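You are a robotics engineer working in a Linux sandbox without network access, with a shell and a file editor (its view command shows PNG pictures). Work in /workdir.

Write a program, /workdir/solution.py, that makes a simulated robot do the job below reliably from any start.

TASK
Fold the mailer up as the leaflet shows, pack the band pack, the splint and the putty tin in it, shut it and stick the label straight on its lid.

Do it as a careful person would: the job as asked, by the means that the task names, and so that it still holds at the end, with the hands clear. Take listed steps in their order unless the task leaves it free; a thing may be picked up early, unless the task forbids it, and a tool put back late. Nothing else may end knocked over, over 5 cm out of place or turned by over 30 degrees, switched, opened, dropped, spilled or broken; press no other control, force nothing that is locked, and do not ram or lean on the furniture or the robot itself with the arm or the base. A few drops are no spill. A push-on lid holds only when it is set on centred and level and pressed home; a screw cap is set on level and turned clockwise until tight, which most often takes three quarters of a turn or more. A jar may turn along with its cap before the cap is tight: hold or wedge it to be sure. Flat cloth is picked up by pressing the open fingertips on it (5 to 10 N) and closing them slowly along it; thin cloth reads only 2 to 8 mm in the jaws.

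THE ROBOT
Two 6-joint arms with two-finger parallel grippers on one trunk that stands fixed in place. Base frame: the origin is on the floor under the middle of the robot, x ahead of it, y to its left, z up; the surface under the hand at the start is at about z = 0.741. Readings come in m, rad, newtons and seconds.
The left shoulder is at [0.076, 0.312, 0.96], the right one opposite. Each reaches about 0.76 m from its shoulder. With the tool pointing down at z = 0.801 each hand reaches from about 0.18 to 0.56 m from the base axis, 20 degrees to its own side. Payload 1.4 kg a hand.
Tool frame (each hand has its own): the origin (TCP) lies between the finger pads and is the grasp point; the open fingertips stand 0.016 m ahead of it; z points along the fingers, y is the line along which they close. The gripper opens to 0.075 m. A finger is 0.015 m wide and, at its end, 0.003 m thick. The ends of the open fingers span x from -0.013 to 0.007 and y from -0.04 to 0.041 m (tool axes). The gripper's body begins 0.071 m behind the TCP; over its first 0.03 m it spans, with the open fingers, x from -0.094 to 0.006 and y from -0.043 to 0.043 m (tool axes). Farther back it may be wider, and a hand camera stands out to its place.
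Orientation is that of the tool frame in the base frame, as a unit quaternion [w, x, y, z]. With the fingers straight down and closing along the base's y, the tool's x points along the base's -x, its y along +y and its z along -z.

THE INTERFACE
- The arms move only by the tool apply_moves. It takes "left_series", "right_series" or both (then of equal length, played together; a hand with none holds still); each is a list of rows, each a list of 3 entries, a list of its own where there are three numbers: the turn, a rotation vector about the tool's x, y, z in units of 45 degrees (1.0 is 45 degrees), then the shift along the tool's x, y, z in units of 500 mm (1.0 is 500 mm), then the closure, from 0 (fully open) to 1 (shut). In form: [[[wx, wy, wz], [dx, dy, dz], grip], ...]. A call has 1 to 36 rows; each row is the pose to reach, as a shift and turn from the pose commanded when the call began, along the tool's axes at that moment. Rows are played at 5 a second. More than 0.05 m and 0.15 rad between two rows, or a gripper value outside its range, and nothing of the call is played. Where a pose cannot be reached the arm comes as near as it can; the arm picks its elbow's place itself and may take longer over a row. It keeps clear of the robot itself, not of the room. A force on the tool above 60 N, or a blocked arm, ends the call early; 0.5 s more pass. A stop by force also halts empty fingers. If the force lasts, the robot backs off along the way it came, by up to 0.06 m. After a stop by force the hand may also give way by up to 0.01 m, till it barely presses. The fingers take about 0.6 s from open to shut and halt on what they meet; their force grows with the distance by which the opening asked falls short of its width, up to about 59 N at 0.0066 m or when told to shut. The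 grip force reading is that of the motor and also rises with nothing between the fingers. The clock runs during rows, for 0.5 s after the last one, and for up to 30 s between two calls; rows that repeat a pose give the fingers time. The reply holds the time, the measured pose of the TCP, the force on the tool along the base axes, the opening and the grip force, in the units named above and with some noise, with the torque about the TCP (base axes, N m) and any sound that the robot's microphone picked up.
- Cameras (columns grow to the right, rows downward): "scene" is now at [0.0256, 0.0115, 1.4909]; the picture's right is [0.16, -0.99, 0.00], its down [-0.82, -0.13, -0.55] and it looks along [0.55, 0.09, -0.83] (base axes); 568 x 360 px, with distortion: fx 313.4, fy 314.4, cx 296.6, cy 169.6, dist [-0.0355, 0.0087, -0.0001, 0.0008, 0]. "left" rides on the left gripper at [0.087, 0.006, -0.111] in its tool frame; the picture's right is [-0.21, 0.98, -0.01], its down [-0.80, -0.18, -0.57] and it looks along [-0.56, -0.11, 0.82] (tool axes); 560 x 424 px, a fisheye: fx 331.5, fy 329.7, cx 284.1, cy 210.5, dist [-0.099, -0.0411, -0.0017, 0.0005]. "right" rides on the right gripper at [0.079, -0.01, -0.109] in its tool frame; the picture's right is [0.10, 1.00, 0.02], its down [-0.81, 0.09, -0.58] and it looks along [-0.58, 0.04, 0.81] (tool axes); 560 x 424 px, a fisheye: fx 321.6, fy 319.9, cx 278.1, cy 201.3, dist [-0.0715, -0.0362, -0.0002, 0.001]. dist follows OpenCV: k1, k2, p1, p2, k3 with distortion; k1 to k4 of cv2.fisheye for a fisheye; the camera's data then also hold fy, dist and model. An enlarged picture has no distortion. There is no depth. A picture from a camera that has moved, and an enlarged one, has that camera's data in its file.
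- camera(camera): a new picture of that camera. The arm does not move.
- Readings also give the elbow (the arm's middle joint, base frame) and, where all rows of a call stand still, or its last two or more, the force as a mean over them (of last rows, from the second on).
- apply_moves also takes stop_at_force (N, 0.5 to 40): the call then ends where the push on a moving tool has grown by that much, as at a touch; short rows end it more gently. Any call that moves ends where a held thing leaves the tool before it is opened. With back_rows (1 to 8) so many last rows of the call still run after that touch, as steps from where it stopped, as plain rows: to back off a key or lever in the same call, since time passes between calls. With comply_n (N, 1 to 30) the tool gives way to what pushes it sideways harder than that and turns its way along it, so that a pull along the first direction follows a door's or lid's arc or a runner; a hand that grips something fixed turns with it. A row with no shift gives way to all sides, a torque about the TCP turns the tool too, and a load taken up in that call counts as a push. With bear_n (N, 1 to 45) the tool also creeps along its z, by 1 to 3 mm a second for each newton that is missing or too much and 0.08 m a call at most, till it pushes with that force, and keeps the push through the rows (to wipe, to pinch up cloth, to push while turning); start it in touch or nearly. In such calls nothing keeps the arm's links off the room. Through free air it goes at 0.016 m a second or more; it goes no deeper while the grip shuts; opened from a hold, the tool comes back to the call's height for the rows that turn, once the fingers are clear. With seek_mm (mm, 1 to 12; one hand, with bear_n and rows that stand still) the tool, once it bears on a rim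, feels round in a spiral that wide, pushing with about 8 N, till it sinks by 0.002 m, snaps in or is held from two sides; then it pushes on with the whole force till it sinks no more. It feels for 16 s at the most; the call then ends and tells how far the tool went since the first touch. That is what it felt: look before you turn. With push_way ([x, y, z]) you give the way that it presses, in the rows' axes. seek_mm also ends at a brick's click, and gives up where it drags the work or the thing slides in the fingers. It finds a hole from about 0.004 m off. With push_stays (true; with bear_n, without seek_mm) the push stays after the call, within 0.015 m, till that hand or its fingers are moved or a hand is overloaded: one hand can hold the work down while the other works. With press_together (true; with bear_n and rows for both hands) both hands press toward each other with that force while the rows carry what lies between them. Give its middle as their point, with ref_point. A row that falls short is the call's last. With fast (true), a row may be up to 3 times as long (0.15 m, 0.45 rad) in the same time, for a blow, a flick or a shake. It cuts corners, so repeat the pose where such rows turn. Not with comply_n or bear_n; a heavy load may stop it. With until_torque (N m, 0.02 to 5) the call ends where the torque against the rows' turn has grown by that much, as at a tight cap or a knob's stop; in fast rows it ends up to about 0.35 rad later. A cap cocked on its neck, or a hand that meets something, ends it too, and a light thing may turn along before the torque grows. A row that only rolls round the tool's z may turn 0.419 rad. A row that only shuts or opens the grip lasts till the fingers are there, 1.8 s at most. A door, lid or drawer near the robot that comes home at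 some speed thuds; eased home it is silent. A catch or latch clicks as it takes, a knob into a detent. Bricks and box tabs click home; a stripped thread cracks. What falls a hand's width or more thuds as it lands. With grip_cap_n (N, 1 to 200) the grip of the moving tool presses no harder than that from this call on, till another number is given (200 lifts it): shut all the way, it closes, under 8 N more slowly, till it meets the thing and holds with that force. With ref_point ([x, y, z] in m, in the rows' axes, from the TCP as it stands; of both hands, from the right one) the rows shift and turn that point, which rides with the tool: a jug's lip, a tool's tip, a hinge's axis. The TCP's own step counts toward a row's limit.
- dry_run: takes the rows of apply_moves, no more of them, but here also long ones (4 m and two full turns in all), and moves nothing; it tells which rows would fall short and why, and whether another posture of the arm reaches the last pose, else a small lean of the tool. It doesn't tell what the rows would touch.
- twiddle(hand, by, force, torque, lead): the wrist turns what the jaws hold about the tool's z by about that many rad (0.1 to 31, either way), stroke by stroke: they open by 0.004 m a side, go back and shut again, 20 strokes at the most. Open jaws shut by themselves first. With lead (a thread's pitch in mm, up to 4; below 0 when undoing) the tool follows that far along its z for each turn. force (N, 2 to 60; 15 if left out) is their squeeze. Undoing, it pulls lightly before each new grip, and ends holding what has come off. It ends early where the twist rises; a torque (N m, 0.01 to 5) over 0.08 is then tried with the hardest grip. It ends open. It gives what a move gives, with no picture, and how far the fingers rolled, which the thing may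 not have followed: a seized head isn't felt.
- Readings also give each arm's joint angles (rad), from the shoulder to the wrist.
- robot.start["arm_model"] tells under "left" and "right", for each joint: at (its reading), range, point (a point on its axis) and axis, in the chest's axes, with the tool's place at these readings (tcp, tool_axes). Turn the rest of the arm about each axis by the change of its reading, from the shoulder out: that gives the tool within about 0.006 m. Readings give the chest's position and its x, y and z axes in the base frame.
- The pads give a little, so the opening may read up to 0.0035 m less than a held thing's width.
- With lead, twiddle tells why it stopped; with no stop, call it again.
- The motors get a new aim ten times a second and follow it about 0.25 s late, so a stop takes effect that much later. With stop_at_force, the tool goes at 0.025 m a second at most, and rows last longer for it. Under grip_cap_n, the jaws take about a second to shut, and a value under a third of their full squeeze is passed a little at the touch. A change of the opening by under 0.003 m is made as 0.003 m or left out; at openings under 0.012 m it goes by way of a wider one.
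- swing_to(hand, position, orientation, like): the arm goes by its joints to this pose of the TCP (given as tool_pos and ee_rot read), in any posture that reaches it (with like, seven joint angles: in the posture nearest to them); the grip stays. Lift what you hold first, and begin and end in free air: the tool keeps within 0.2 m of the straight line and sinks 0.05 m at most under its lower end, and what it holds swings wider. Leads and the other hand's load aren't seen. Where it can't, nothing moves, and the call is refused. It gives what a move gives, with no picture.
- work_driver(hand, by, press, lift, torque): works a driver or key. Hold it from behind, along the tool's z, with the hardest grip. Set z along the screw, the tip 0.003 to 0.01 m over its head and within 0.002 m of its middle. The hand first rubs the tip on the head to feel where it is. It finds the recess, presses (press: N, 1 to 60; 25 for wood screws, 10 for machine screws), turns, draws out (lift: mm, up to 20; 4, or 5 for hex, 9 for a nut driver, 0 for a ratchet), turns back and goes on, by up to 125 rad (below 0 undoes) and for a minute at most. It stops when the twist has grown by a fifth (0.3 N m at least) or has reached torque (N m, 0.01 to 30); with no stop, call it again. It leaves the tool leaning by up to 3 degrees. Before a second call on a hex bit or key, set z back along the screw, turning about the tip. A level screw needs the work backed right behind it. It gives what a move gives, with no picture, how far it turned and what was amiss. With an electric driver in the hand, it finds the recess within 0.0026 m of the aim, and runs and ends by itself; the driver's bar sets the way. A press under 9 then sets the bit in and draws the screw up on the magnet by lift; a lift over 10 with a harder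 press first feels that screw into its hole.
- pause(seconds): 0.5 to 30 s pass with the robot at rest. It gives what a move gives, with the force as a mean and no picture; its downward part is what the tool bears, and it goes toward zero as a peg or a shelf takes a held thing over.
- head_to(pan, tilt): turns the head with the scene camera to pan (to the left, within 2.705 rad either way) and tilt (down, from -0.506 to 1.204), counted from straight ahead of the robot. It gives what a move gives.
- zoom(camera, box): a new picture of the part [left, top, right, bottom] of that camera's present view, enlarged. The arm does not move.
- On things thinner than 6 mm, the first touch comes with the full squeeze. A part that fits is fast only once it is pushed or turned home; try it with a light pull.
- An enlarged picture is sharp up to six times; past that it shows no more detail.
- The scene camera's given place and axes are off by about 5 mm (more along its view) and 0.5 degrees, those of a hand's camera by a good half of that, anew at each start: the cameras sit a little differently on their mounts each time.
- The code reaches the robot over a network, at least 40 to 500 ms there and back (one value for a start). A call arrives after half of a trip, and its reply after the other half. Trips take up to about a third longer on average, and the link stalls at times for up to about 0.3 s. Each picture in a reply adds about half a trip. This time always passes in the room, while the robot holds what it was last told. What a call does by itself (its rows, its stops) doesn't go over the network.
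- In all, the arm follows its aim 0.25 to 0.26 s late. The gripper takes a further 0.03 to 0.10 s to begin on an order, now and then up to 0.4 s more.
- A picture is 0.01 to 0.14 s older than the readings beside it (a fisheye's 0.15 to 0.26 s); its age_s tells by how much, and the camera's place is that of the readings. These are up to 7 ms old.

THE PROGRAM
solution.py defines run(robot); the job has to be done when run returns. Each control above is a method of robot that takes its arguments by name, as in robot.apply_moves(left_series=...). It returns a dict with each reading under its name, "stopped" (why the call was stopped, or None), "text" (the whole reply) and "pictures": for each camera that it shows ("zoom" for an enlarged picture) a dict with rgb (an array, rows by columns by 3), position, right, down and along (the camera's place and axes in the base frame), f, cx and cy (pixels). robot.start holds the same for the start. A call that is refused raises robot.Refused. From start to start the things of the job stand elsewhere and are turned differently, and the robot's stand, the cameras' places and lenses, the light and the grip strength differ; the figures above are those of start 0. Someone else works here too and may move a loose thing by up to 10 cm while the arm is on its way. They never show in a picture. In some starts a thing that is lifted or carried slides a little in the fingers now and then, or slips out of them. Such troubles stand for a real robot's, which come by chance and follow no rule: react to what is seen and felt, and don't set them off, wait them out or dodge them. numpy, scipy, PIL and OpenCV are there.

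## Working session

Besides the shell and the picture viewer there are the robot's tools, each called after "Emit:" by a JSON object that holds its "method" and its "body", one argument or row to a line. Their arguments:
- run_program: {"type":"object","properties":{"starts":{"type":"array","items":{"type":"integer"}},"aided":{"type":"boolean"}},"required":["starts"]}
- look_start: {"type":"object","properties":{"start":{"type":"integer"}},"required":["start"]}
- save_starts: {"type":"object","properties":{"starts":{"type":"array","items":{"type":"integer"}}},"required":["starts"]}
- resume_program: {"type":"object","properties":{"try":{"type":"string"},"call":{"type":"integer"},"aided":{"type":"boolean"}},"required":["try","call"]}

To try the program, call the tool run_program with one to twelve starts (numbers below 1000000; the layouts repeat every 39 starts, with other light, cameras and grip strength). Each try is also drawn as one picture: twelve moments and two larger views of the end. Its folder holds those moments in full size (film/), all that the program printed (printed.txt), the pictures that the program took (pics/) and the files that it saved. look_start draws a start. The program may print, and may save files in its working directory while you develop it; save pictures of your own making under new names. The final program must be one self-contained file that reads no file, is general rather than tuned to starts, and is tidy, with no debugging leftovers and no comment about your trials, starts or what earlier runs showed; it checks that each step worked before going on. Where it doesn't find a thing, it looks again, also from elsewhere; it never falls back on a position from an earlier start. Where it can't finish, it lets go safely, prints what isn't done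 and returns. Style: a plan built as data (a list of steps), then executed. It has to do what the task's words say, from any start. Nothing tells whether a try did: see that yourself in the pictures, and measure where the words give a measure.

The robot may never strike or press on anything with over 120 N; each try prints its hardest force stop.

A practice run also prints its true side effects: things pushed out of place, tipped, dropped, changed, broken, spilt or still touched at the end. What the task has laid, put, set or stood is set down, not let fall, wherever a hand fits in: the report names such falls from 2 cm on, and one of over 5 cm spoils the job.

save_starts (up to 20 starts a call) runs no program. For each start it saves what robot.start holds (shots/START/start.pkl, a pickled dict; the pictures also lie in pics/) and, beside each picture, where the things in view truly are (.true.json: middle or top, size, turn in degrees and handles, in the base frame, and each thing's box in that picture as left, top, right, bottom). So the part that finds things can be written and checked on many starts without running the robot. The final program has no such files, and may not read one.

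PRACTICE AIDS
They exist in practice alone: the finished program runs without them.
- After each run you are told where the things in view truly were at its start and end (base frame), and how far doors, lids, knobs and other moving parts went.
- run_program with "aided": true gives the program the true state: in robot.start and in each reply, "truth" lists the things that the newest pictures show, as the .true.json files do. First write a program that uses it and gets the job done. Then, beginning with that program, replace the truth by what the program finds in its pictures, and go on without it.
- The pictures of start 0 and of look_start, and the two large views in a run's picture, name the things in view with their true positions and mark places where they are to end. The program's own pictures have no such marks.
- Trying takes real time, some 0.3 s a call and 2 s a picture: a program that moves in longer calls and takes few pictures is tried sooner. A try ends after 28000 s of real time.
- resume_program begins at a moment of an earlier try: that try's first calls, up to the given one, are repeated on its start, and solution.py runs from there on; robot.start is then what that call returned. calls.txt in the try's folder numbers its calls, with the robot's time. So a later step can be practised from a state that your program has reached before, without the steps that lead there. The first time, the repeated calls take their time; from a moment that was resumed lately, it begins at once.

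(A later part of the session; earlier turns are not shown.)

View /workdir/tmp/m.jpg

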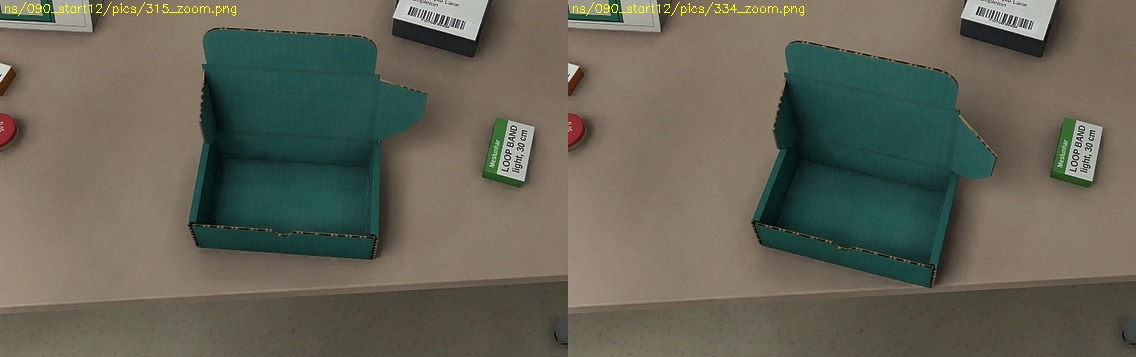

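```bash
cd /workdir && python3 - <<'EOF'
p='src/work.py';s=open(p).read()
a=s.index('    def hold(self');b=s.index('    def step_back')
s=s[:a]+'''    def holding_pose(self, hand, stop, strokes, press):
        """The best of a stop's poses for a hand that has to leave room for these strokes."""
        stops = [stop for stroke in strokes for stop in stroke.stops]
        poses = np.vstack([[*stroke.poses, *self.pushed(stroke)] for stroke in strokes])
        room = self.room(hand, without=stop.without, other=(poses, min(stop.closure for stop in stops)))
        swept = [raised_points({**self.angles, **passed.angles}, stop.without) for passed in stops]
        room.points = np.vstack([room.points, apply(self.mailer, np.vstack(swept))])
        room.points = room.points[np.unique((room.points / 0.01).round(), axis=0, return_index=True)[1]]
        brace = -BRACE * max((stop.force for stop in stops), key=lambda force: math.hypot(*force[:2]))
        return plan_stroke(self.mailer, [replace(stop, force=brace - press * EZ)], [room])[0][0]

    def bear_down(self, hand, T, press):
        force = -press * EZ * min(1, 0.165 / gap(T, pushing(hand, T, -press * EZ))[0])
        for force in np.outer((1, 0.8, 0.6), force):
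            self.holds[hand] = T, force
            if self.rig.move({hand: [pushing(hand, T, force * share) for share in (0, 0.2, 0.45, 0.7, 1)]},
                             [0.07, 0.1, 0.16, 0.16, 0.16]):
                return
        raise Trouble(f"the {hand} hand cannot hold the mailer down")

    def hold(self, spots, *strokes, press=22):
        """Pins the mailer down at one of the spots with the shut tips of the hand that these strokes leave free."""
        hand = OTHER[strokes[0].hand]
        like = near(2, (-0.4 * SIDE[hand], 0.2, -1), 60)
        T = self.holding_pose(hand, either([touch((*spot, 3), EZ, like) for spot in spots]), strokes, press)
        self.travel(hand, pose(None, 0.02 * EZ) @ T)
        self.bear_down(hand, T, press)

    def clamp(self, grasp, *strokes, press):
        """Holds the mailer by a panel with the hand that these strokes leave free."""
        hand = OTHER[strokes[0].hand]
        T = self.holding_pose(hand, grasp, strokes, press)
        self.travel(hand, T @ DRAWN_BACK, closure_for(44))
        self.rig.move({hand: [T]})
        self.home_in(hand, T, 2 * MM)
        self.rig.grip(hand, 1)
        self.clamps.add(hand)
        self.bear_down(hand, T, press)

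    def let_go(self, hand):
        if hand in self.holds:
            T, force = self.arms[hand].at, self.holds.pop(hand)[1]
            away = [pose(None, 0.025 * EZ) @ T]
            if hand in self.clamps:
                self.clamps.remove(hand)
                away = [(goal, closure_for(44)) for goal in (T, T, T, T @ DRAWN_BACK)]
            self.rig.move({hand: [pushing(hand, T, force * share) for share in (0.7, 0.45, 0.2, 0)] + away}, 0.16)

'''+s[b:]
s=s.replace("        self.holds = {}\n","        self.holds = {}\n        self.clamps = set()\n")
s=s.replace("PARKED = {","DRAWN_BACK = pose(None, -0.065 * EZ)\nPARKED = {")
open(p,'w').write(s)
EOF
cat > src/shut.py <<'EOF'


# ---------------------------------------------------------------- shutting the lid

def flap_turning(hand, flap, spot, angles, over):
    """Stops that fold a flap of the standing lid almost flat onto it with shut fingers."""
    now, length = angles[flap], 175 if flap == "tuck" else 110

    def stop(angle, off=0):
        then = {**angles, flap: angle}
        return behind(flap, *spot, then, near(2, (-SIDE[hand], 0.2, -0.9), 60), off, speed=0.05,
                      force=crease_push(flap, then, 43, length) * np.clip((angle - now) / 50, 0, 1))

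    way = [stop(now, 16)] + [stop(angle) for angle in np.linspace(now, over, 8)]
    return way + eased([stop(85, 20)] + [stop(angle) for angle in np.linspace(85, over, 5)[:-1]])


def fold_tuck(bench, attempt):
    hand, angles = "left", bench.angles
    s, wing = SIDE[hand], f"{OTHER[hand]} wing"
    stroke = bench.plan(hand, flap_turning(hand, "tuck", (s * 20, 286), angles, 166))
    bench.clamp(astride(wing, -s * 92, 185, angles, [0], 270 + s * np.arange(40, 81, 10), without=(wing, "lid")),
                stroke, press=10)
    bend_over(bench, bench.begin(stroke))


def fold_wing(bench, attempt, hand):
    s, angles = SIDE[hand], bench.angles
    stroke = bench.plan(hand, flap_turning(hand, f"{hand} wing", (s * 133, 172), angles, 162))
    grasps = [astride("front", -s * x, -96, angles, [angles["front"]], 90 - s * np.arange(0, 41, 10)) for x in (0, 20, 40)]
    bench.clamp(either(grasps), stroke, press=16)
    bend_over(bench, bench.begin(stroke), 6)
EOF
cat >> exp/dev.py <<'EOF'
_clamp=Bench.clamp
def _clamped(self,g,*a,**k):
    _clamp(self,g,*a,**k);h=OTHER[a[0].hand];A=self.arms[h]
    state(self,f"clamped z{(inverse(self.mailer)@A.at)[:3,2]*9}",h)
Bench.clamp=_clamped
EOF
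cat > exp/e40.py <<'EOF'
@guarded
def run(robot):
    b=stored_bench(robot,TRAY+'Lw=17');A=b.angles
    VERB[0]=3
    fold_tuck(b,0);look(b,'tuck')
    for h in HANDS:
        fold_wing(b,0,h);look(b,h)
EOF
export M="dict(centre=[.393,.043,.736],yaw=-93)"; sh f.sh e40 | cut -c1-250
```

```text
   plan z+7+0-5 x-1-9-2; z+6+0-6 x-3-8-3; z+6+2-6 x-4-6-6; z+6+2-6 x-5-4-6; z+6+3-6 x-6-1-6; z+6+2-6 x-6-2-6; z+6+2-6 x-6-2-6;
   plan z+7+0-5 x+5-2+7; z+6+0-6 x+6-2+6; z+6+0-6 x+6-2+6; z+6+2-6 x+6-3+6; z+6+3-6 x+7-1+6; z+6+2-6 x+7-1+6; z+6+2-6 x+7-1+6;
 cpu 1.8227248191833496
  File "/workdir/tools/fake.py", line 35, in <module>
  File "/workdir/solution.py", line 1377, in run
  File "/workdir/solution.py", line 1419, in run
  File "/workdir/solution.py", line 1268, in fold_wing
  File "/workdir/solution.py", line 1410, in _clamped
  File "/workdir/solution.py", line 866, in clamp
  File "/workdir/solution.py", line 844, in holding_pose
    return plan_stroke(self.mailer, [replace(stop, force=brace - press * EZ)], [room])[0][0]
  File "/workdir/solution.py", line 557, in plan_stroke
IndexError: index 18 is out of bounds for axis 0 with size 10
```

```bash
cd /workdir && sed -i 's/return replace(stops\[0\], poses=np.vstack/return replace(stops[0], grasps=None, poses=np.vstack/' src/motion.py; export M="dict(centre=[.393,.043,.736],yaw=-93)"; sh f.sh e40 | cut -c1-250
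```

```text
   plan z+7+0-5 x-1-9-2; z+6+0-6 x-3-8-3; z+6+2-6 x-4-6-6; z+6+2-6 x-5-4-6; z+6+3-6 x-6-1-6; z+6+2-6 x-6-2-6; z+6+2-6 x-6-2-6;
   plan z+7+0-5 x+5-2+7; z+6+0-6 x+6-2+6; z+6+0-6 x+6-2+6; z+6+2-6 x+6-3+6; z+6+3-6 x+7-1+6; z+6+2-6 x+7-1+6; z+6+2-6 x+7-1+6;
   plan z-6-2-6 x-1-8+3; z-6-2-6 x-1-8+3; z-6+0-6 x-2-9+2; z-7+2-5 x-4-8+2; z-6+6-4 x-7-5+2; z-7+2-5 x-5-7+4; z-7+2-5 x-5-7+4;
 cpu 3.128479480743408
```

Emit:
{"method": "resume_program", "body": {
  "try": "089_start12",
  "call": 242,
  "aided": true
}}

```text
start 12: the program ran to its end; ended at 852 s after 62 calls; force stops 0; side effects: none; picture: runs/091_start12/film.png
truly, at the start (base frame, m): mailer middle [0.45, 0.119, 0.736], turned -84.0 degrees; band pack middle [0.473, -0.23, 0.743], turned -16.0 degrees; mailer inside top [0.454, 0.119, 0.737], turned -84.0 degrees; splint middle [0.573, 0.466, 0.744], turned 74.0 degrees; putty tin middle [0.482, 0.424, 0.743], turned 27.0 degrees; label middle [0.66, -0.149, 0.809], turned -109.0 degrees; mailer right front ear middle [0.372, -0.017, 0.736], turned to -0.0 degrees (shut 90.0, open 0.0); mailer right wall top middle [0.468, -0.05, 0.736], turned to 0.0 degrees (shut 90.0, open 0.0); mailer right inner wall middle [0.472, -0.084, 0.736], turned to 0.0 degrees (shut 90.0, open 0.0); mailer right outer wall middle [0.464, -0.015, 0.736], turned to 0.0 degrees (shut 90.0, open 0.0); mailer front wall middle [0.358, 0.109, 0.736], turned to 0.0 degrees (shut 90.0, open 0.0); mailer right back ear middle [0.555, 0.002, 0.736], turned to 0.0 degrees (shut 90.0, open 0.0); mailer back wall middle [0.543, 0.129, 0.736], turned to -0.0 degrees (shut 90.0, open 0.0); mailer left front ear middle [0.346, 0.236, 0.736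], turned to -0.0 degrees (shut 90.0, open 0.0); mailer left inner wall middle [0.429, 0.322, 0.736], turned to 0.0 degrees (shut 90.0, open 0.0); mailer right lid wing middle [0.647, 0.024, 0.736], turned to 0.0 degrees (shut 90.0, open 0.0)
truly, at the end (base frame, m): mailer middle [0.366, 0.027, 0.736], turned -81.0 degrees; band pack middle [0.473, -0.23, 0.743], turned -16.0 degrees; mailer inside top [0.37, 0.028, 0.737], turned -81.0 degrees; splint middle [0.573, 0.466, 0.744], turned 74.0 degrees; putty tin middle [0.482, 0.424, 0.743], turned 27.0 degrees; label middle [0.66, -0.149, 0.809], turned -109.0 degrees; mailer left lid wing middle [0.393, 0.145, 0.859], turned to 32.3 degrees (shut 90.0, open 0.0); mailer left wall top middle [0.35, 0.126, 0.799], turned to 80.8 degrees (shut 90.0, open 0.0); mailer left outer wall middle [0.349, 0.129, 0.767], turned to 89.6 degrees (shut 90.0, open 0.0); mailer left inner wall middle [0.35, 0.122, 0.769], turned to 98.5 degrees (shut 90.0, open 0.0); mailer right lid wing middle [0.428, -0.075, 0.859], turned to 35.8 degrees (shut 90.0, open 0.0); mailer right wall top middle [0.383, -0.072, 0.799], turned to 78.9 degrees (shut 90.0, open 0.0); mailer tuck flap middle [0.421, 0.036, 0.946], turned to -1.2 degrees (shut 90.0, open 0.0)
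truly, parts that move: mailer right front ear turns from 90 (shut) to 0 (open) degrees: -0 at the start, -0 to -0 on the way, -0 at the end; mailer right wall top turns from 90 (shut) to 0 (open) degrees: 0 at the start, 0 to 78.9 on the way, 78.9 at the end; mailer right inner wall turns from 90 (shut) to 0 (open) degrees: 0 at the start, 0 to 100.4 on the way, 100.4 at the end; mailer right outer wall turns from 90 (shut) to 0 (open) degrees: 0 at the start, 0 to 89.7 on the way, 89.7 at the end; mailer front wall turns from 90 (shut) to 0 (open) degrees: 0 at the start, 0 to 91.2 on the way, 90.2 at the end; mailer right back ear turns from 90 (shut) to 0 (open) degrees: 0 at the start, 0 to 0 on the way, 0 at the end; mailer back wall turns from 90 (shut) to 0 (open) degrees: -0 at the start, -0 to 91.2 on the way, 90.9 at the end; mailer left front ear turns from 90 (shut) to 0 (open) degrees: -0 at the start, -0 to -0 on the way, -0 at the end
```

```bash
cd /workdir && sh ls.sh 3 0.8 3 | cut -c1-170
```

```text
[719s] clamped z[-8 -0 -3]: r tip[94 63 121] F[-1 0 8] o2   Lw=17
   MOVED [726s] [-30 -22 2] 18.0 ['fold_tuck', 'bend_over', 'play', 'move', 'play']
[726s]   3/8 lag[5 8 7]: l tip[-25 32 212] F[0 3 1] o0  M[363, 21, 738] -75 t2 | Lw=17 Rw=18 tuck=4
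   MOVED [728s] [-5 -7 -1] 4.0 ['fold_tuck', 'bend_over', 'play', 'move', 'play']
[728s]   6/8 lag[13 -9 2]: l tip[-33 33 168] F[-2 3 5] o0  M[358, 14, 737] -71 t1 | Lw=17 Rw=21 tuck=3
   MOVED [731s] [21 17 -1] -14.0 ['fold_tuck', 'bend_over', 'play', 'move', 'play']
[731s]   8/8 lag[27 -56 -48]: l tip[-47 106 193] F[-7 -1 7] o0   Lw=17 Rw=8
  waited [0.0, 2.2]  B=90 Lw=17 Rw=8
   MOVED [745s] [-24 -24 2] 17.0 ['fold_tuck', 'bend_over', 'play', 'move', 'play']
[745s]   3/5 lag[7 -2 4]: l tip[-27 24 177] F[-0 -3 -1] o0  M[355, 7, 738] -68 t2 | B=90 Lw=17 Rw=25 tuck=4
   MOVED [747s] [4 5 0] -3.0 ['fold_tuck', 'bend_over', 'play', 'move', 'play']
[747s]   5/5 lag[2 -0 0]: l tip[-22 26 216] F[-1 -3 -1] o0  M[359, 12, 738] -71 t2 | B=90 Lw=17 Rw=22
   MOVED [751s] [4 5 0] -3.0 ['run', 'look', 'step_back', 'travel', 'follow', 'play']
   MOVED [753s] [9 9 -2] -7.0 ['look', 'step_back', 'travel', 'let_go', 'move', 'play']
LOOK tuck [758s]  Lw=17 Rw=9 tuck~85
[770s] clamped z[-3 0 -8]: r tip[2 -63 35] F[-3 1 16] o3  M[373, 26, 736] -81 t1 | B=90 F=90
[775s]   3/8 lag[2 -2 -2]: l tip[-123 35 115] F[-1 3 -0] o0  M[373, 26, 738] -81 t2 | B=91 F=91 Lw=40
[777s]   6/8 lag[10 -28 -8]: l tip[-85 55 121] F[-4 5 -0] o0  M[373, 25, 739] -81 t3 | B~91 F=91 Lw=26 lid=8
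[780s]   8/8 lag[21 -31 -17]: l tip[-76 77 129] F[-6 2 5] o0  M[372, 24, 737] -81 t1 | B~91 F=90 Lw=59 lid=9
  waited [0.0, 2.6] M[372, 24, 737] -81 t1 | B~91 F=90 Lw=58 lid=10
   MOVED [792s] [-3 2 2] 1.0 ['fold_wing', 'bend_over', 'play', 'move', 'play']
[792s]   3/5 lag[1 -26 -12]: l tip[-88 49 125] F[3 3 2] o0  M[369, 26, 739] -80 t3 | B~91 F=91 Lw=32 lid=8
[793s]   5/5 lag[4 -4 -2]: l tip[-127 29 114] F[-1 0 2] o0  M[368, 26, 738] -80 t2 | B=91 F=91 Lw=38 lid~8
LOOK left [805s]  Lw=32 Rw=9
[817s] clamped z[6 0 -7]: l tip[-9 -62 31] F[4 -2 18] o2  M[369, 27, 737] -79 t1 | B=91 F=90
[823s]   3/8 lag[1 -6 -5]: r tip[123 42 118] F[2 2 0] o0  M[369, 28, 738] -79 t3 | B=91 F=91 Rw=27
[825s]   6/8 lag[-6 -25 -14]: r tip[83 51 127] F[3 3 1] o0  M[368, 28, 738] -80 t3 | B=91 F=91 Rw=22 lid=13
[827s]   8/8 lag[-24 -31 -18]: r tip[78 78 130] F[5 3 1] o0  M[368, 28, 737] -79 t1 | B=91 F=90 Rw=64 lid=7
  waited [2.2, 0.0] M[368, 28, 737] -79 t1 | B~91 F=90 Rw=64 lid=7
[839s]   3/5 lag[-4 -21 -16]: r tip[92 43 129] F[-1 6 1] o0  M[366, 27, 738] -81 t3 | B=91 F=91 Rw=45 lid=12
[841s]   5/5 lag[-2 -5 -7]: r tip[125 30 119] F[-1 -0 1] o0  M[366, 26, 738] -81 t2 | B=91 F=91 Rw=42 lid~12
LOOK right [852s]  Lw=32 Rw=36
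```

View /workdir/tmp/m.jpg

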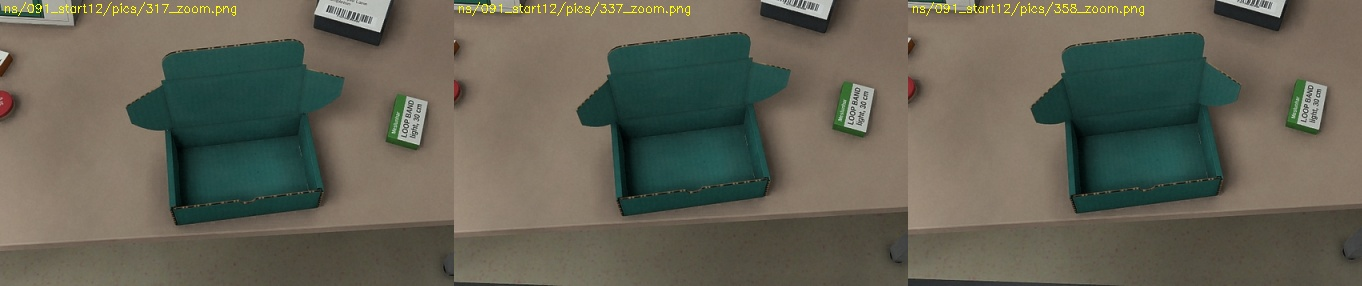

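```bash
cd /workdir && cp src/work.py old/work_v10.py && cp src/shut.py old/shut_v1.py && cat > src/shut.py <<'EOF'


# ---------------------------------------------------------------- shutting the lid

def flap_spot(hand, flap, radius):
    """A place of the flat blank (mm) on a flap of the lid, so far from its crease."""
    return (SIDE[hand] * 20, 244 + radius) if flap == "tuck" else (SIDE[hand] * (92.2 + radius), 186)


def flap_bending(hand, flap, angles):
    """Stops that take a flap of the standing lid by its faces and bend it forward."""
    s, now = SIDE[hand], angles[flap]
    over, lid, press = (96, -18, 5) if flap == "tuck" else (100, 0, 2)
    ways = 270 - s * (np.arange(0, 51, 10) + (0 if flap == "tuck" else 30))

    def stop(angle, opening=0, back=0):
        then = {**angles, flap: angle, "lid": np.interp(angle, (60, over), (angles["lid"], lid))}
        grasp = astride(flap, *flap_spot(hand, flap, 20), then, [angle], ways, closure=closure_for(opening),
                        force=(0, 0, 0 if opening else -press), speed=0.08)
        return replace(grasp, poses=grasp.poses @ pose(None, -back * MM * EZ))

    return ([stop(now, 40, 55), stop(now, 40), stop(now)] + [stop(angle) for angle in np.linspace(now, over, 6)[1:]]
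            + [stop(75), stop(54), stop(54, 30), stop(54, 30, 5), stop(54, 30, 55)])


def flap_nipping(hand, flap, angles):
    """Stops that roll a bent flap over with one finger and nip it flat against the lid."""
    lid, now = folded(angles)["lid"][:3, :3], angles[flap]
    inward, out = lid[:, 2], lid @ np.cross(EZ, PANELS[flap][2])

    def stop(angle, off=0):
        then = {**angles, flap: angle}
        place = folded(then)[flap]
        point = apply(place, np.array([*flap_spot(hand, flap, 38), 0]) * MM) / MM + off * out
        opening = 38 * math.sin(max(angle, 90) * DEG) + np.interp(angle, (110, 135, 170), (16, 7, 2))
        like = both(near(2, -out, 70), near(1, inward, np.interp(angle, (90, 150), (30, 17)), True))
        push = np.interp(angle, (now, now + 40, 130, 170), (0, 1, 0.8, 0)) * (5 if flap == "tuck" else 3.2)
        return touch(point, -place[:3, 2], like, inward, angles=then, closure=closure_for(opening), speed=0.04,
                     without=(flap, "lid"), force=-push * out)

    way = [stop(now, 22)] + [stop(angle) for angle in np.linspace(now, 172, 7)]
    return way + eased([stop(95, 30)] + [stop(angle) for angle in (95, 115, 135, 155)])


def fold_flaps(bench, attempt, flaps, stops):
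    """Folds flaps of the lid at once, each with its hand: two hands' pushes then cancel."""
    strokes = [bench.plan(hand, stops(hand, flap, bench.angles)) for hand, flap in flaps.items()]
    strokes = [bench.begin(stroke) for stroke in strokes]
    for part, dwell in ((slice(2), 0.5), (slice(2, -5), 6), (slice(-5, -2), 0.5), (slice(-2, None), 0)):
        bench.play(*(stroke[part] for stroke in strokes))
        if dwell:
            bench.rig.wait(dwell)
    bench.angles.update({flap: stroke.stops[-1].angles[flap] for flap, stroke in zip(flaps.values(), strokes)})
EOF
python3 - <<'EOF'
p='src/work.py';s=open(p).read()
a=s.index('    def play(self');b=s.index('    def short_of')
s=s[:a]+'''    def play(self, *strokes, extra=0.0):
        """Plays a stroke, or two together; a hand that holds the mailer braces against the push."""
        paths = {stroke.hand: [(T, stop.closure) for stop, T in zip(stroke.stops, self.pushed(stroke, extra))]
                 for stroke in strokes}
        stops = strokes[0].stops
        for hand, (T, force) in self.holds.items():
            paths[hand] = [pushing(hand, T, force - self.mailer[:3, :3] @ (BRACE * stop.force)) for stop in stops]
        if not self.rig.move(paths, [stop.speed for stop in stops]):
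            raise Trouble("a hand was stopped in its stroke")

'''+s[b:]
s=s.replace("self.play(stroke[-1:], extra * way)","self.play(stroke[-1:], extra=extra * way)")
open(p,'w').write(s)
p='exp/dev.py';s=open(p).read()
a=s.index('def _played');b=s.index('Bench.play=_played')
s=s[:a]+'''def _played(self,*sts,**k):
    n=len(sts[0].stops);step=VERB[0] or n
    for i in range(0,n,step):
        ps=[st[i:i+step] for st in sts];_play(self,*ps,**k)
        if SHOTS[0] and not k: self.rig.reply['truth']=shot(self).get('truth',[])
        if VERB[0] or not k and n!=5 and n!=2: state(self,f"  {i+len(ps[0].stops)}/{n} lag"+''.join(f"{self.mailer[:3,:3].T@self.short_of(p)*1000}" for p in ps)+(' x%.1f'%np.linalg.norm(k['extra']) if k else ''),*[p.hand for p in ps])
'''+s[b:]
open(p,'w').write(s)
EOF
cat > exp/e40.py <<'EOF'
@guarded
def run(robot):
    b=stored_bench(robot,TRAY+'Lw=17');A=b.angles
    VERB[0]=3;W={h:f'{h} wing' for h in HANDS};K={'left':'tuck'}
    for f,s in ((W,flap_bending),(K,flap_bending),(K,flap_nipping),(W,flap_nipping)):
        fold_flaps(b,0,f,s);look(b,s.__name__)
EOF
export M="dict(centre=[.393,.043,.736],yaw=-93)"; sh f.sh e40 | cut -c1-250
```

```text
   plan z+7+2-5 x-4-1-8; z+7+2-5 x-4-1-8; z+5+6-5 x-3-4-8; z+1+8-5 x-1-5-8; z+2+7-5 x-1-4-8; z+5+6-5 x-3-4-8; z+5+6-5 x-3-4-8;
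   plan z-8+0-4 x+4+0-8; z-8+0-4 x+4+0-8; z-6+5-5 x+3-3-8; z-1+8-5 x+1-5-8; z-2+7-5 x+1-4-8; z-5+6-5 x+3-4-8; z-5+6-5 x+3-4-8;
   plan z+6+0-7 x-7+0-6; z+6+0-7 x-7+0-6; z+6+4-5 x-7+4-5; z+6+6-3 x-7+5-2; z+6+6-3 x-7+5-2; z+6+6-4 x-7+5-3; z+6+6-4 x-7+5-3;
Trouble the left hand has no free way ['run', 'look', 'step_back', 'travel', 'route']
 cpu 1.2926180362701416
```

```bash
cd /workdir && cat >> exp/dev.py <<'EOF'
_route=Room.route
def _routed(self,start,goal,closure,random):
    try: return _route(self,start,goal,closure,random)
    except Trouble:
        E=np.array([start,goal]);log('why route: gaps',self.clearance(E,closure)*1e3,'robot',self.from_robot(E,closure)*1e3,'room',solve_arm(self.hand,E)[1]*100,'at',E[:,:3,3]*1e3,closure);raise
Room.route=_routed
EOF
export M="dict(centre=[.393,.043,.736],yaw=-93)"; sh f.sh e40 | cut -c1-250 | tail -3; tail -5 log.txt | cut -c1-200
```

```text
why route: gaps [15 82] robot [97 82] room [51 14] at [[402 109 963]
Trouble the left hand has no free way ['run', 'look', 'step_back', 'travel', '_routed', 'route']
 cpu 1.4530622959136963
```

```bash
cd /workdir && python3 - <<'EOF'
p='src/motion.py';s=open(p).read()
s=s.replace("        def free(a, b):","        def free(a, b, margin):")
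s=s.replace("np.minimum(0.015, (end_gaps","np.minimum(margin, (end_gaps")
s=s.replace("if free(*end_joints):","if free(*end_joints, 0.015):")
s=s.replace("for count, spread in ((60, 0.05), (200, 0.09), (300, 0.04), (400, 0.12)):","for count, spread, margin in ((60, 0.05, 0.015), (200, 0.09, 0.015), (300, 0.04, 0.008), (400, 0.1, 0.004)):")
s=s.replace("free(nodes[a], nodes[b]):","free(nodes[a], nodes[b], margin):")
s=s.replace("(self.clearance(T, closure) > 0.016)","(self.clearance(T, closure) > margin)")
open(p,'w').write(s)
EOF
sed -i 's/stop(54, 30), stop(54, 30, 5), stop(54, 30, 55)/stop(54, 40), stop(54, 40, 5), stop(54, 40, 65)/; s/stop(now, 40, 55)/stop(now, 40, 65)/' src/shut.py
export M="dict(centre=[.393,.043,.736],yaw=-93)"; sh f.sh e40 | cut -c1-250 | tail -5
```

```text
   plan z+7+0-6 x-6+0-7; z+7+0-6 x-6+0-7; z+7+4-5 x-6+4-5; z+7+5-2 x-6+6-3; z+7+5-2 x-6+6-3; z+7+5-3 x-6+6-4; z+7+5-3 x-6+6-4;
   plan z+5+0-7 x-7+0-5; z+4+0-8 x-8+0-4; z+2+0-9 x-9+0-2; z+2+0-9 x-9+0-2; z+2+0-9 x-9+0-2; z+2+0-9 x-9+0-2; z+1+1-9 x-9+0-1;
   plan z+8+0-4 x+4+0+8; z+8+0-4 x+4+0+8; z+8+0-4 x+4+0+8; z+8+0-4 x+4+0+8; z+8+0-4 x+4+0+8; z+8+0-4 x+4+0+8; z+8+0-4 x+4+0+8;
   plan z-8-2-4 x-4-1+8; z-8-2-4 x-4-1+8; z-8-2-4 x-4-1+8; z-8-2-4 x-4-1+8; z-8-2-4 x-4-1+8; z-8-2-4 x-4-1+8; z-8-2-4 x-4-1+8;
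 cpu 0.6098752021789551
```

Emit:
{"method": "resume_program", "body": {
  "try": "089_start12",
  "call": 242,
  "aided": true
}}

```text
start 12: the program ran to its end; ended at 841 s after 52 calls; force stops 0; side effects: none; picture: runs/092_start12/film.png
truly, at the start (base frame, m): mailer middle [0.45, 0.119, 0.736], turned -84.0 degrees; band pack middle [0.473, -0.23, 0.743], turned -16.0 degrees; mailer inside top [0.454, 0.119, 0.737], turned -84.0 degrees; splint middle [0.573, 0.466, 0.744], turned 74.0 degrees; putty tin middle [0.482, 0.424, 0.743], turned 27.0 degrees; label middle [0.66, -0.149, 0.809], turned -109.0 degrees; mailer right front ear middle [0.372, -0.017, 0.736], turned to -0.0 degrees (shut 90.0, open 0.0); mailer right wall top middle [0.468, -0.05, 0.736], turned to 0.0 degrees (shut 90.0, open 0.0); mailer right inner wall middle [0.472, -0.084, 0.736], turned to 0.0 degrees (shut 90.0, open 0.0); mailer right outer wall middle [0.464, -0.015, 0.736], turned to 0.0 degrees (shut 90.0, open 0.0); mailer front wall middle [0.358, 0.109, 0.736], turned to 0.0 degrees (shut 90.0, open 0.0); mailer right back ear middle [0.555, 0.002, 0.736], turned to 0.0 degrees (shut 90.0, open 0.0); mailer back wall middle [0.543, 0.129, 0.736], turned to -0.0 degrees (shut 90.0, open 0.0); mailer left front ear middle [0.346, 0.236, 0.736], turned to -0.0 degrees (shut 90.0, open 0.0); mailer left inner wall middle [0.429, 0.322, 0.736], turned to 0.0 degrees (shut 90.0, open 0.0); mailer right lid wing middle [0.647, 0.024, 0.736], turned to 0.0 degrees (shut 90.0, open 0.0)
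truly, at the end (base frame, m): mailer middle [0.371, 0.018, 0.736], turned -99.0 degrees; band pack middle [0.473, -0.23, 0.743], turned -16.0 degrees; mailer inside top [0.375, 0.017, 0.737], turned -99.0 degrees; splint middle [0.573, 0.466, 0.744], turned 74.0 degrees; putty tin middle [0.482, 0.424, 0.743], turned 27.0 degrees; label middle [0.66, -0.149, 0.809], turned -109.0 degrees; mailer left lid wing middle [0.427, 0.115, 0.859], turned to 57.1 degrees (shut 90.0, open 0.0); mailer right lid wing middle [0.393, -0.092, 0.859], turned to 56.6 degrees (shut 90.0, open 0.0); mailer left wall top middle [0.387, 0.117, 0.799], turned to 80.8 degrees (shut 90.0, open 0.0); mailer left outer wall middle [0.388, 0.12, 0.767], turned to 89.6 degrees (shut 90.0, open 0.0); mailer left inner wall middle [0.387, 0.113, 0.769], turned to 98.5 degrees (shut 90.0, open 0.0); mailer right wall top middle [0.354, -0.081, 0.799], turned to 78.8 degrees (shut 90.0, open 0.0); mailer left back ear middle [0.421, 0.111, 0.766], turned to 89.6 degrees (shut 90.0, open 0.0); mailer right outer wall middle [0.354, -0.084, 0.767], turned to 89.7 degrees (shut 90.0, open 0.0)
truly, parts that move: mailer right front ear turns from 90 (shut) to 0 (open) degrees: -0 at the start, -0 to -0 on the way, -0 at the end; mailer right wall top turns from 90 (shut) to 0 (open) degrees: 0 at the start, 0 to 78.9 on the way, 78.8 at the end; mailer right inner wall turns from 90 (shut) to 0 (open) degrees: 0 at the start, 0 to 100.4 on the way, 100.4 at the end; mailer right outer wall turns from 90 (shut) to 0 (open) degrees: 0 at the start, 0 to 89.7 on the way, 89.7 at the end; mailer front wall turns from 90 (shut) to 0 (open) degrees: 0 at the start, 0 to 89.4 on the way, 89.4 at the end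; mailer right back ear turns from 90 (shut) to 0 (open) degrees: 0 at the start, 0 to 0 on the way, 0 at the end; mailer back wall turns from 90 (shut) to 0 (open) degrees: -0 at the start, -0 to 90.4 on the way, 90.4 at the end; mailer left front ear turns from 90 (shut) to 0 (open) degrees: -0 at the start, -0 to -0 on the way, -0 at the end
```

```bash
cd /workdir && sh ls.sh 4 0.6 4 | cut -c1-190
```

```text
[719s]   2/2 lag[6 3 4][-3 2 2]: l tip[-117 55 122] F[1 1 4] o2 r tip[115 62 124] F[0 1 3] o2   Lw=18
  waited [2.2, 2.2]  Lw=18
[724s]   3/5 lag[3 5 4][-1 5 2]: l tip[-103 40 123] F[2 4 -0] o2 r tip[103 42 124] F[1 -1 2] o2   Lw=67 Rw=58
[726s]   5/5 lag[0 4 4][3 2 2]: l tip[-89 40 122] F[-1 -3 2] o2 r tip[86 42 125] F[-1 1 -2] o2  M[396, 44, 737] -93 t1 | Lw=99 Rw=98
  waited [2.2, 2.2] M[396, 44, 737] -93 t1 | Lw=99 Rw=98
[736s]   3/3 lag[4 -0 -1][0 -1 -6]: l tip[-108 48 127] F[-0 -0 -1] o40 r tip[104 48 132] F[-0 -1 1] o40   Lw=56 Rw=56
  waited [40.3, 39.7]  Lw=56 Rw=56
[739s]   2/2 lag[3 0 1][-1 -1 -3]: l tip[-141 2 159] F[0 2 -2] o40 r tip[138 3 163] F[-2 2 -0] o40   Lw=56 Rw=56
LOOK flap_bending [746s]  Lw=56 Rw=56
[752s]   2/2 lag[7 2 4]: l tip[-27 63 199] F[-2 5 10] o2   Lw=56 Rw=56
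  waited [2.2, 0.0]  Lw=56 Rw=56
   MOVED [757s] [6 -2 1] 0.0 ['run', 'fold_flaps', 'play', 'move', 'play']
[757s]   3/5 lag[5 1 3]: l tip[-25 47 192] F[-2 -2 8] o2  M[401, 41, 737] -93 t1 | Lw=56 Rw=56 lid=5 tuck=52
   MOVED [758s] [2 0 12] 0.0 ['run', 'fold_flaps', 'play', 'move', 'play']
[758s]   5/5 lag[5 -1 -2]: l tip[-25 83 184] F[1 0 6] o2  M[403, 41, 749] -93 t13 | Lw=56 Rw=56 lid=5 tuck=86
  waited [2.2, 0.0] M[403, 41, 749] -93 t13 | Lw=56 Rw=56 lid=5 tuck=86
   MOVED [768s] [-2 0 -13] 0.0 ['run', 'fold_flaps', 'play', 'move', 'play']
[768s]   3/3 lag[4 1 2]: l tip[-24 47 194] F[0 -1 -0] o40   Lw=56 Rw=56 tuck=49
  waited [40.3, 0.0]  Lw=56 Rw=56 tuck=49
[770s]   2/2 lag[4 1 -0]: l tip[-74 14 221] F[2 2 -1] o40   Lw=56 Rw=56 tuck=49
LOOK flap_bending [776s]  Lw=56 Rw=56 tuck~54
[782s]   2/2 lag[4 1 -0]: l tip[-24 57 200] F[0 2 4] o54   B=90 Lw=56 Rw=56 lid=5 tuck=58
  waited [53.8, 0.0]  B=90 Lw=56 Rw=56 lid=5 tuck=58
[786s]   3/5 lag[4 13 -8]: l tip[-24 39 170] F[0 0 8] o36   B=90 Lw=56 Rw=56 lid=10 tuck=122
   MOVED [787s] [0 0 4] 0.0 ['run', 'fold_flaps', 'play', 'move', 'play']
[787s]   5/5 lag[2 -6 -22]: l tip[-22 66 169] F[-1 4 9] o6  M[401, 41, 740] -93 t4 | B=90 Lw=56 Rw=56 tuck=172
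   MOVED [794s] [9 -3 -4] 1.0 ['<module>', 'run', 'run', 'fold_flaps', 'wait']
  waited [7.0, 0.0]  B=90 Lw=56 Rw=56 tuck=168
[796s]   3/3 lag[4 5 4]: l tip[-24 48 169] F[-0 -2 -1] o48   B=90 Lw=56 Rw=56 tuck=112
  waited [48.3, 0.0]  B=90 Lw=56 Rw=56 tuck=112
[799s]   2/2 lag[2 1 0]: l tip[-22 54 216] F[-1 -1 -1] o53   B=90 Lw=56 Rw=56 tuck=100
LOOK flap_nipping [803s]  Lw=56 Rw=56 tuck~95
   MOVED [815s] [-18 0 0] -6.0 ['run', 'fold_flaps', 'play', 'move', 'play']
[815s]   2/2 lag[1 3 -0][3 1 -4]: l tip[-108 54 127] F[-1 2 -1] o54 r tip[96 55 131] F[0 3 -2] o54   B~90 Lw=58 Rw=57 tuck=100
  waited [53.8, 54.1]  B~90 Lw=58 Rw=57 tuck=100
   MOVED [819s] [-21 -21 0] -2.0 ['run', 'fold_flaps', 'play', 'move', 'play']
[819s]   3/5 lag[-2 4 0][5 1 -7]: l tip[-67 48 126] F[0 -3 0] o35 r tip[60 50 133] F[0 2 -1] o35   B=90 Lw=58 Rw=57 tuck=99
[820s]   5/5 lag[4 -1 -0][-1 -0 -3]: l tip[-59 61 126] F[0 -2 1] o7 r tip[54 60 129] F[-0 -6 1] o7   B=90 Lw=57 Rw=57 tuck=99
  waited [7.4, 6.7]  B=90 Lw=57 Rw=57 tuck=99
[828s]   3/3 lag[2 2 0][2 -1 -6]: l tip[-83 51 127] F[2 -2 -0] o49 r tip[72 53 133] F[-1 -0 -1] o48   B=90 Lw=57 Rw=57 tuck=99
  waited [48.6, 48.3]  B=90 Lw=57 Rw=57 tuck=99
[832s]   2/2 lag[4 0 1][-0 -1 -4]: l tip[-128 53 126] F[2 -2 2] o54 r tip[117 54 130] F[-1 -2 0] o53   B~90 Lw=57 Rw=57 tuck=99
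LOOK flap_nipping [841s]  Lw=57 Rw=57 tuck~95
```

View /workdir/tmp/m.jpg

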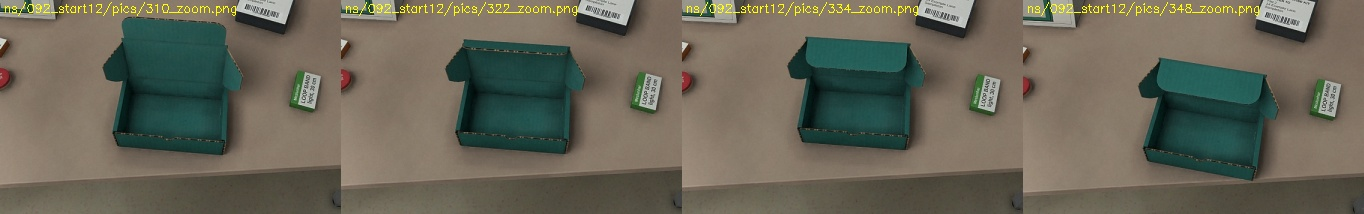

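```bash
cd /workdir && python3 - <<'EOF'
p='src/shut.py';s=open(p).read()
s=s.replace('''    over, lid, press = (96, -18, 5) if flap == "tuck" else (100, 0, 2)
''','''    over = 80 if flap == "tuck" else 108
''')
s=s.replace('''        then = {**angles, flap: angle, "lid": np.interp(angle, (60, over), (angles["lid"], lid))}
        grasp = astride(flap, *flap_spot(hand, flap, 20), then, [angle], ways, closure=closure_for(opening),
                        force=(0, 0, 0 if opening else -press), speed=0.08)
''','''        grasp = astride(flap, *flap_spot(hand, flap, 20), {**angles, flap: angle}, [angle], ways,
                        closure=closure_for(opening), speed=0.08)
''')
s=s.replace("[stop(75), stop(54), stop(54, 40), stop(54, 40, 5), stop(54, 40, 65)]","[stop(0.78 * over), stop(rest), stop(rest, 40), stop(rest, 40, 5), stop(rest, 40, 65)]")
s=s.replace('''    ways = 270''','''    rest = 0.62 * (over - 12)
    ways = 270''')
a=s.index('def fold_flaps')
s=s[:a]+'''def fold_flap(bench, attempt, hand, flap):
    s, angles = SIDE[hand], bench.angles
    stroke = bench.plan(hand, (flap_nipping if angles[flap] > 33 else flap_bending)(hand, flap, angles))
    grasps = [astride("front", -s * x, -96, angles, [angles["front"]], 90 - s * np.arange(0, 41, 10)) for x in (20, 40, 60)]
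    bench.clamp(either(grasps), stroke, press=16)
    stroke = bench.begin(stroke)
    for part, dwell in ((stroke[:2], 0.5), (stroke[2:-5], 6), (stroke[-5:-2], 0.5)):
        bench.play(part)
        bench.rig.wait(dwell)
    bench.play(stroke[-2:])
    angles[flap] = stroke.stops[-1].angles[flap]
'''
open(p,'w').write(s)
EOF
cat > exp/e40.py <<'EOF'
@guarded
def run(robot):
    b=stored_bench(robot,TRAY+'Lw=17');A=b.angles
    VERB[0]=5
    for h,f in (('left','tuck'),('left','left wing'),('right','right wing'))*2:
        fold_flap(b,0,h,f);look(b,f)
EOF
export M="dict(centre=[.393,.043,.736],yaw=-93)"; sh f.sh e40 | cut -c1-250
```

```text
   plan z+6+0-7 x-7+0-6; z+6+0-7 x-7+0-6; z+6+4-6 x-7+3-5; z+6+6-3 x-7+5-3; z+6+6-3 x-7+5-3; z+6+5-5 x-7+4-4; z+6+5-5 x-7+4-4;
   plan z+8+2-3 x-3-1-8; z+8+2-3 x-3-1-8; z+5+7-3 x-2-3-8; z+0+8-3 x+0-3-8; z+1+8-3 x+0-3-8; z+4+7-3 x-2-3-8; z+4+7-3 x-2-3-8;
   plan z-8+0-3 x+3+0-8; z-8+0-3 x+3+0-8; z-6+6-3 x+2-2-8; z-1+8-3 x+0-3-8; z-1+8-3 x+0-3-8; z-4+7-3 x+2-3-8; z-4+7-3 x+2-3-8;
   plan z+3+2-8 x-8+0-3; z+1+1-9 x-9+0-1; z+2+0-9 x-9+0-2; z+2+0-9 x-9+0-2; z+2+0-9 x-9+0-2; z+2+0-9 x-9+0-2; z+1+1-9 x-9+0-1;
Trouble the right hand has no room at stop 0 of its stroke ['run', 'fold_flap', '_clamped', 'clamp', 'holding_pose', 'plan_stroke']
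 cpu 0.5752553939819336
```

```bash
cd /workdir && python3 - <<'EOF'
p='src/shut.py';s=open(p).read()
s=s.replace('over = 80 if flap == "tuck" else 108','over, press = (82, 5) if flap == "tuck" else (100, 2)')
s=s.replace("closure=closure_for(opening), speed=0.08)","closure=closure_for(opening), force=(0, 0, 0 if opening else -press), speed=0.08)")
s=s.replace("ways = 270 - s * (np.arange(0, 51, 10) + (0 if flap == \"tuck\" else 30))","skews = np.arange(20, 71, 10)")
s=s.replace("[angle], ways,","[angle], 270 - s * skews,")
s=s.replace("pose(None, -back * MM * EZ))","pose(None, -back * MM * EZ), costs=np.tile((skews / 30 - 1.6) ** 2, 2))")
a=s.index('def fold_flap')
s=s[:a]+'''def work_flaps(bench, *strokes):
    strokes = [bench.begin(stroke) for stroke in strokes]
    for part, dwell in ((slice(2), 0.5), (slice(2, -5), 6), (slice(-5, -2), 0.5)):
        bench.play(*(stroke[part] for stroke in strokes))
        bench.rig.wait(dwell)
    bench.play(*(stroke[-2:] for stroke in strokes))
    for stroke in strokes:
        flap = stroke.stops[-1].without[0]
        bench.angles[flap] = stroke.stops[-1].angles[flap]


def bend_wings(bench, attempt):
    """Bends both wings at once: their twists on the box then cancel."""
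    work_flaps(bench, *(bench.plan(hand, flap_bending(hand, f"{hand} wing", bench.angles)) for hand in HANDS))


def fold_tuck(bench, attempt):
    stops = flap_nipping if bench.angles["tuck"] > 30 else flap_bending
    work_flaps(bench, bench.plan("left", stops("left", "tuck", bench.angles)))


def fold_wing(bench, attempt, hand):
    s, angles = SIDE[hand], bench.angles
    stroke = bench.plan(hand, flap_nipping(hand, f"{hand} wing", angles))
    grasps = [astride("front", -s * x, -96, angles, [angles["front"]], 90 - s * np.arange(0, 41, 10)) for x in (0, 20, 40)]
    bench.clamp(either(grasps), stroke, press=18)
    work_flaps(bench, stroke)
'''
open(p,'w').write(s)
EOF
cat > exp/e40.py <<'EOF'
@guarded
def run(robot):
    b=stored_bench(robot,TRAY+'Lw=56 Rw=56 tuck=100');A=b.angles
    VERB[0]=2
    for h in HANDS:
        fold_wing(b,0,h);look(b,h)
EOF
export M="dict(centre=[.41,.038,.736],yaw=-92)"; sh f.sh e40 | cut -c1-250; grep zoom runs/092_start12/calls.txt | tail -4
```

```text
   plan z+8+0-4 x+4+0+8; z+8+0-4 x+4+0+8; z+8+0-4 x+4+0+8; z+8+0-4 x+4+0+8; z+8+0-4 x+4+0+8; z+8+0-4 x+4+0+8; z+8+0-4 x+4+0+8;
   plan z-8+0-4 x-4+0+8; z-8-2-4 x-4-1+8; z-8-2-4 x-4-1+8; z-8-2-4 x-4-1+8; z-8-2-4 x-4-1+8; z-8-2-4 x-4-1+8; z-8-2-4 x-4-1+8;
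 cpu 0.4054248332977295
259 746.0 s zoom
270 775.9 s zoom
281 803.3 s zoom
294 841.0 s zoom
```

```bash
cd /workdir && cat >> src/shut.py <<'EOF'


def lid_lowering(hand, angles):
    """Stops that lower the lid by its fold: one finger pushes the lid, the other guides the tuck behind the front wall."""
    x, flaps = SIDE[hand] * 25, ("lid", "tuck", "front", "left wing", "right wing")

    def stop(angle, wider=0, guide=0.0, press=0.0, high=0):
        then, lean = {**angles, "lid": angle}, np.interp(angle, (0, 70, 90), (-12, 38, 15))
        place, slant = folded(then)["lid"], min(angle - lean, 34) * DEG
        opening = 26 / math.cos(slant)
        point = apply(place, np.array([x, 231 - opening * math.sin(slant), 0]) * MM) / MM
        turns, costs = leaning(-EY, lean, (0,))
        return touch(point + high * (EZ - 0.25 * place[:3, 2]), -place[:3, 2], lambda _: costs, EY, turns, angles=then,
                     closure=closure_for(opening + wider), force=place[:3, :3] @ (0, -guide, press), without=flaps, speed=0.05)

    return ([stop(angles["lid"], 12, high=40), stop(angles["lid"], 12, high=14)]
            + [stop(angle, 0, 3.5, 2 * bool(k)) for k, angle in enumerate(np.linspace(angles["lid"], 73, 7))]
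            + [stop(75, 30, 0, 3), stop(84, 30, 0, 5), stop(90, 30, 0, 10), stop(90, 30), stop(90, 30, high=40)])


def shut_lid(bench, attempt):
    stroke = bench.plan("left", lid_lowering("left", bench.angles))
    bench.play(bench.begin(stroke)[:-2])
    bench.rig.wait(3)
    bench.play(stroke[-2:])
    bench.angles["lid"] = 90
EOF
cat >> exp/e40.py <<'EOF'
    VERB[0]=1
    shut_lid(b,0);look(b,'shut');b.rig.wait(10);look(b,'later')
EOF
export M="dict(centre=[.41,.038,.736],yaw=-92)"; sh f.sh e40 | cut -c1-250|tail -n +3
```

```text
   plan z+7-1-6 x-6-1-7; z+6-1-7 x-7-1-6; z+2+1-9 x-9+0-2; z+0+3-8 x-9+0+0; z+0+5-7 x-9+0+0; z+0+3-8 x-9+0+0; z+0+2-9 x-9+0+0;
 cpu 0.4436483383178711
```

Emit:
{"method": "resume_program", "body": {
  "try": "092_start12",
  "call": 281,
  "aided": true
}}

```text
start 12: the program ran to its end; ended at 945 s after 63 calls; force stops 0; side effects: none; picture: runs/093_start12/film.png
truly, at the start (base frame, m): mailer middle [0.45, 0.119, 0.736], turned -84.0 degrees; band pack middle [0.473, -0.23, 0.743], turned -16.0 degrees; mailer inside top [0.454, 0.119, 0.737], turned -84.0 degrees; splint middle [0.573, 0.466, 0.744], turned 74.0 degrees; putty tin middle [0.482, 0.424, 0.743], turned 27.0 degrees; label middle [0.66, -0.149, 0.809], turned -109.0 degrees; mailer right front ear middle [0.372, -0.017, 0.736], turned to -0.0 degrees (shut 90.0, open 0.0); mailer right wall top middle [0.468, -0.05, 0.736], turned to 0.0 degrees (shut 90.0, open 0.0); mailer right inner wall middle [0.472, -0.084, 0.736], turned to 0.0 degrees (shut 90.0, open 0.0); mailer right outer wall middle [0.464, -0.015, 0.736], turned to 0.0 degrees (shut 90.0, open 0.0); mailer front wall middle [0.358, 0.109, 0.736], turned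 to 0.0 degrees (shut 90.0, open 0.0); mailer right back ear middle [0.555, 0.002, 0.736], turned to 0.0 degrees (shut 90.0, open 0.0); mailer back wall middle [0.543, 0.129, 0.736], turned to -0.0 degrees (shut 90.0, open 0.0); mailer left front ear middle [0.346, 0.236, 0.736], turned to -0.0 degrees (shut 90.0, open 0.0); mailer left inner wall middle [0.429, 0.322, 0.736], turned to 0.0 degrees (shut 90.0, open 0.0); mailer right lid wing middle [0.647, 0.024, 0.736], turned to 0.0 degrees (shut 90.0, open 0.0)
truly, at the end (base frame, m): mailer middle [0.411, 0.04, 0.736], turned -90.0 degrees; band pack middle [0.473, -0.23, 0.743], turned -16.0 degrees; mailer inside top [0.415, 0.04, 0.737], turned -90.0 degrees; splint middle [0.573, 0.466, 0.744], turned 74.0 degrees; putty tin middle [0.482, 0.424, 0.743], turned 27.0 degrees; label middle [0.66, -0.149, 0.809], turned -109.0 degrees; mailer left wall top middle [0.411, 0.14, 0.799], turned to 80.7 degrees (shut 90.0, open 0.0); mailer left outer wall middle [0.411, 0.143, 0.767], turned to 89.6 degrees (shut 90.0, open 0.0); mailer left inner wall middle [0.411, 0.136, 0.769], turned to 98.6 degrees (shut 90.0, open 0.0); mailer left lid wing middle [0.411, 0.127, 0.775], turned to 102.0 degrees (shut 90.0, open 0.0)
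truly, parts that move: mailer right front ear turns from 90 (shut) to 0 (open) degrees: -0 at the start, -0 to -0 on the way, -0 at the end; mailer right wall top turns from 90 (shut) to 0 (open) degrees: 0 at the start, 0 to 78.9 on the way, 78.7 at the end; mailer right inner wall turns from 90 (shut) to 0 (open) degrees: 0 at the start, 0 to 100.5 on the way, 100.5 at the end; mailer right outer wall turns from 90 (shut) to 0 (open) degrees: 0 at the start, 0 to 89.7 on the way, 89.7 at the end; mailer front wall turns from 90 (shut) to 0 (open) degrees: 0 at the start, 0 to 89.9 on the way, 89.4 at the end; mailer right back ear turns from 90 (shut) to 0 (open) degrees: 0 at the start, 0 to 0 on the way, 0 at the end; mailer back wall turns from 90 (shut) to 0 (open) degrees: -0 at the start, -0 to 91.2 on the way, 91.2 at the end; mailer left front ear turns from 90 (shut) to 0 (open) degrees: -0 at the start, -0 to -0 on the way, -0 at the end
```

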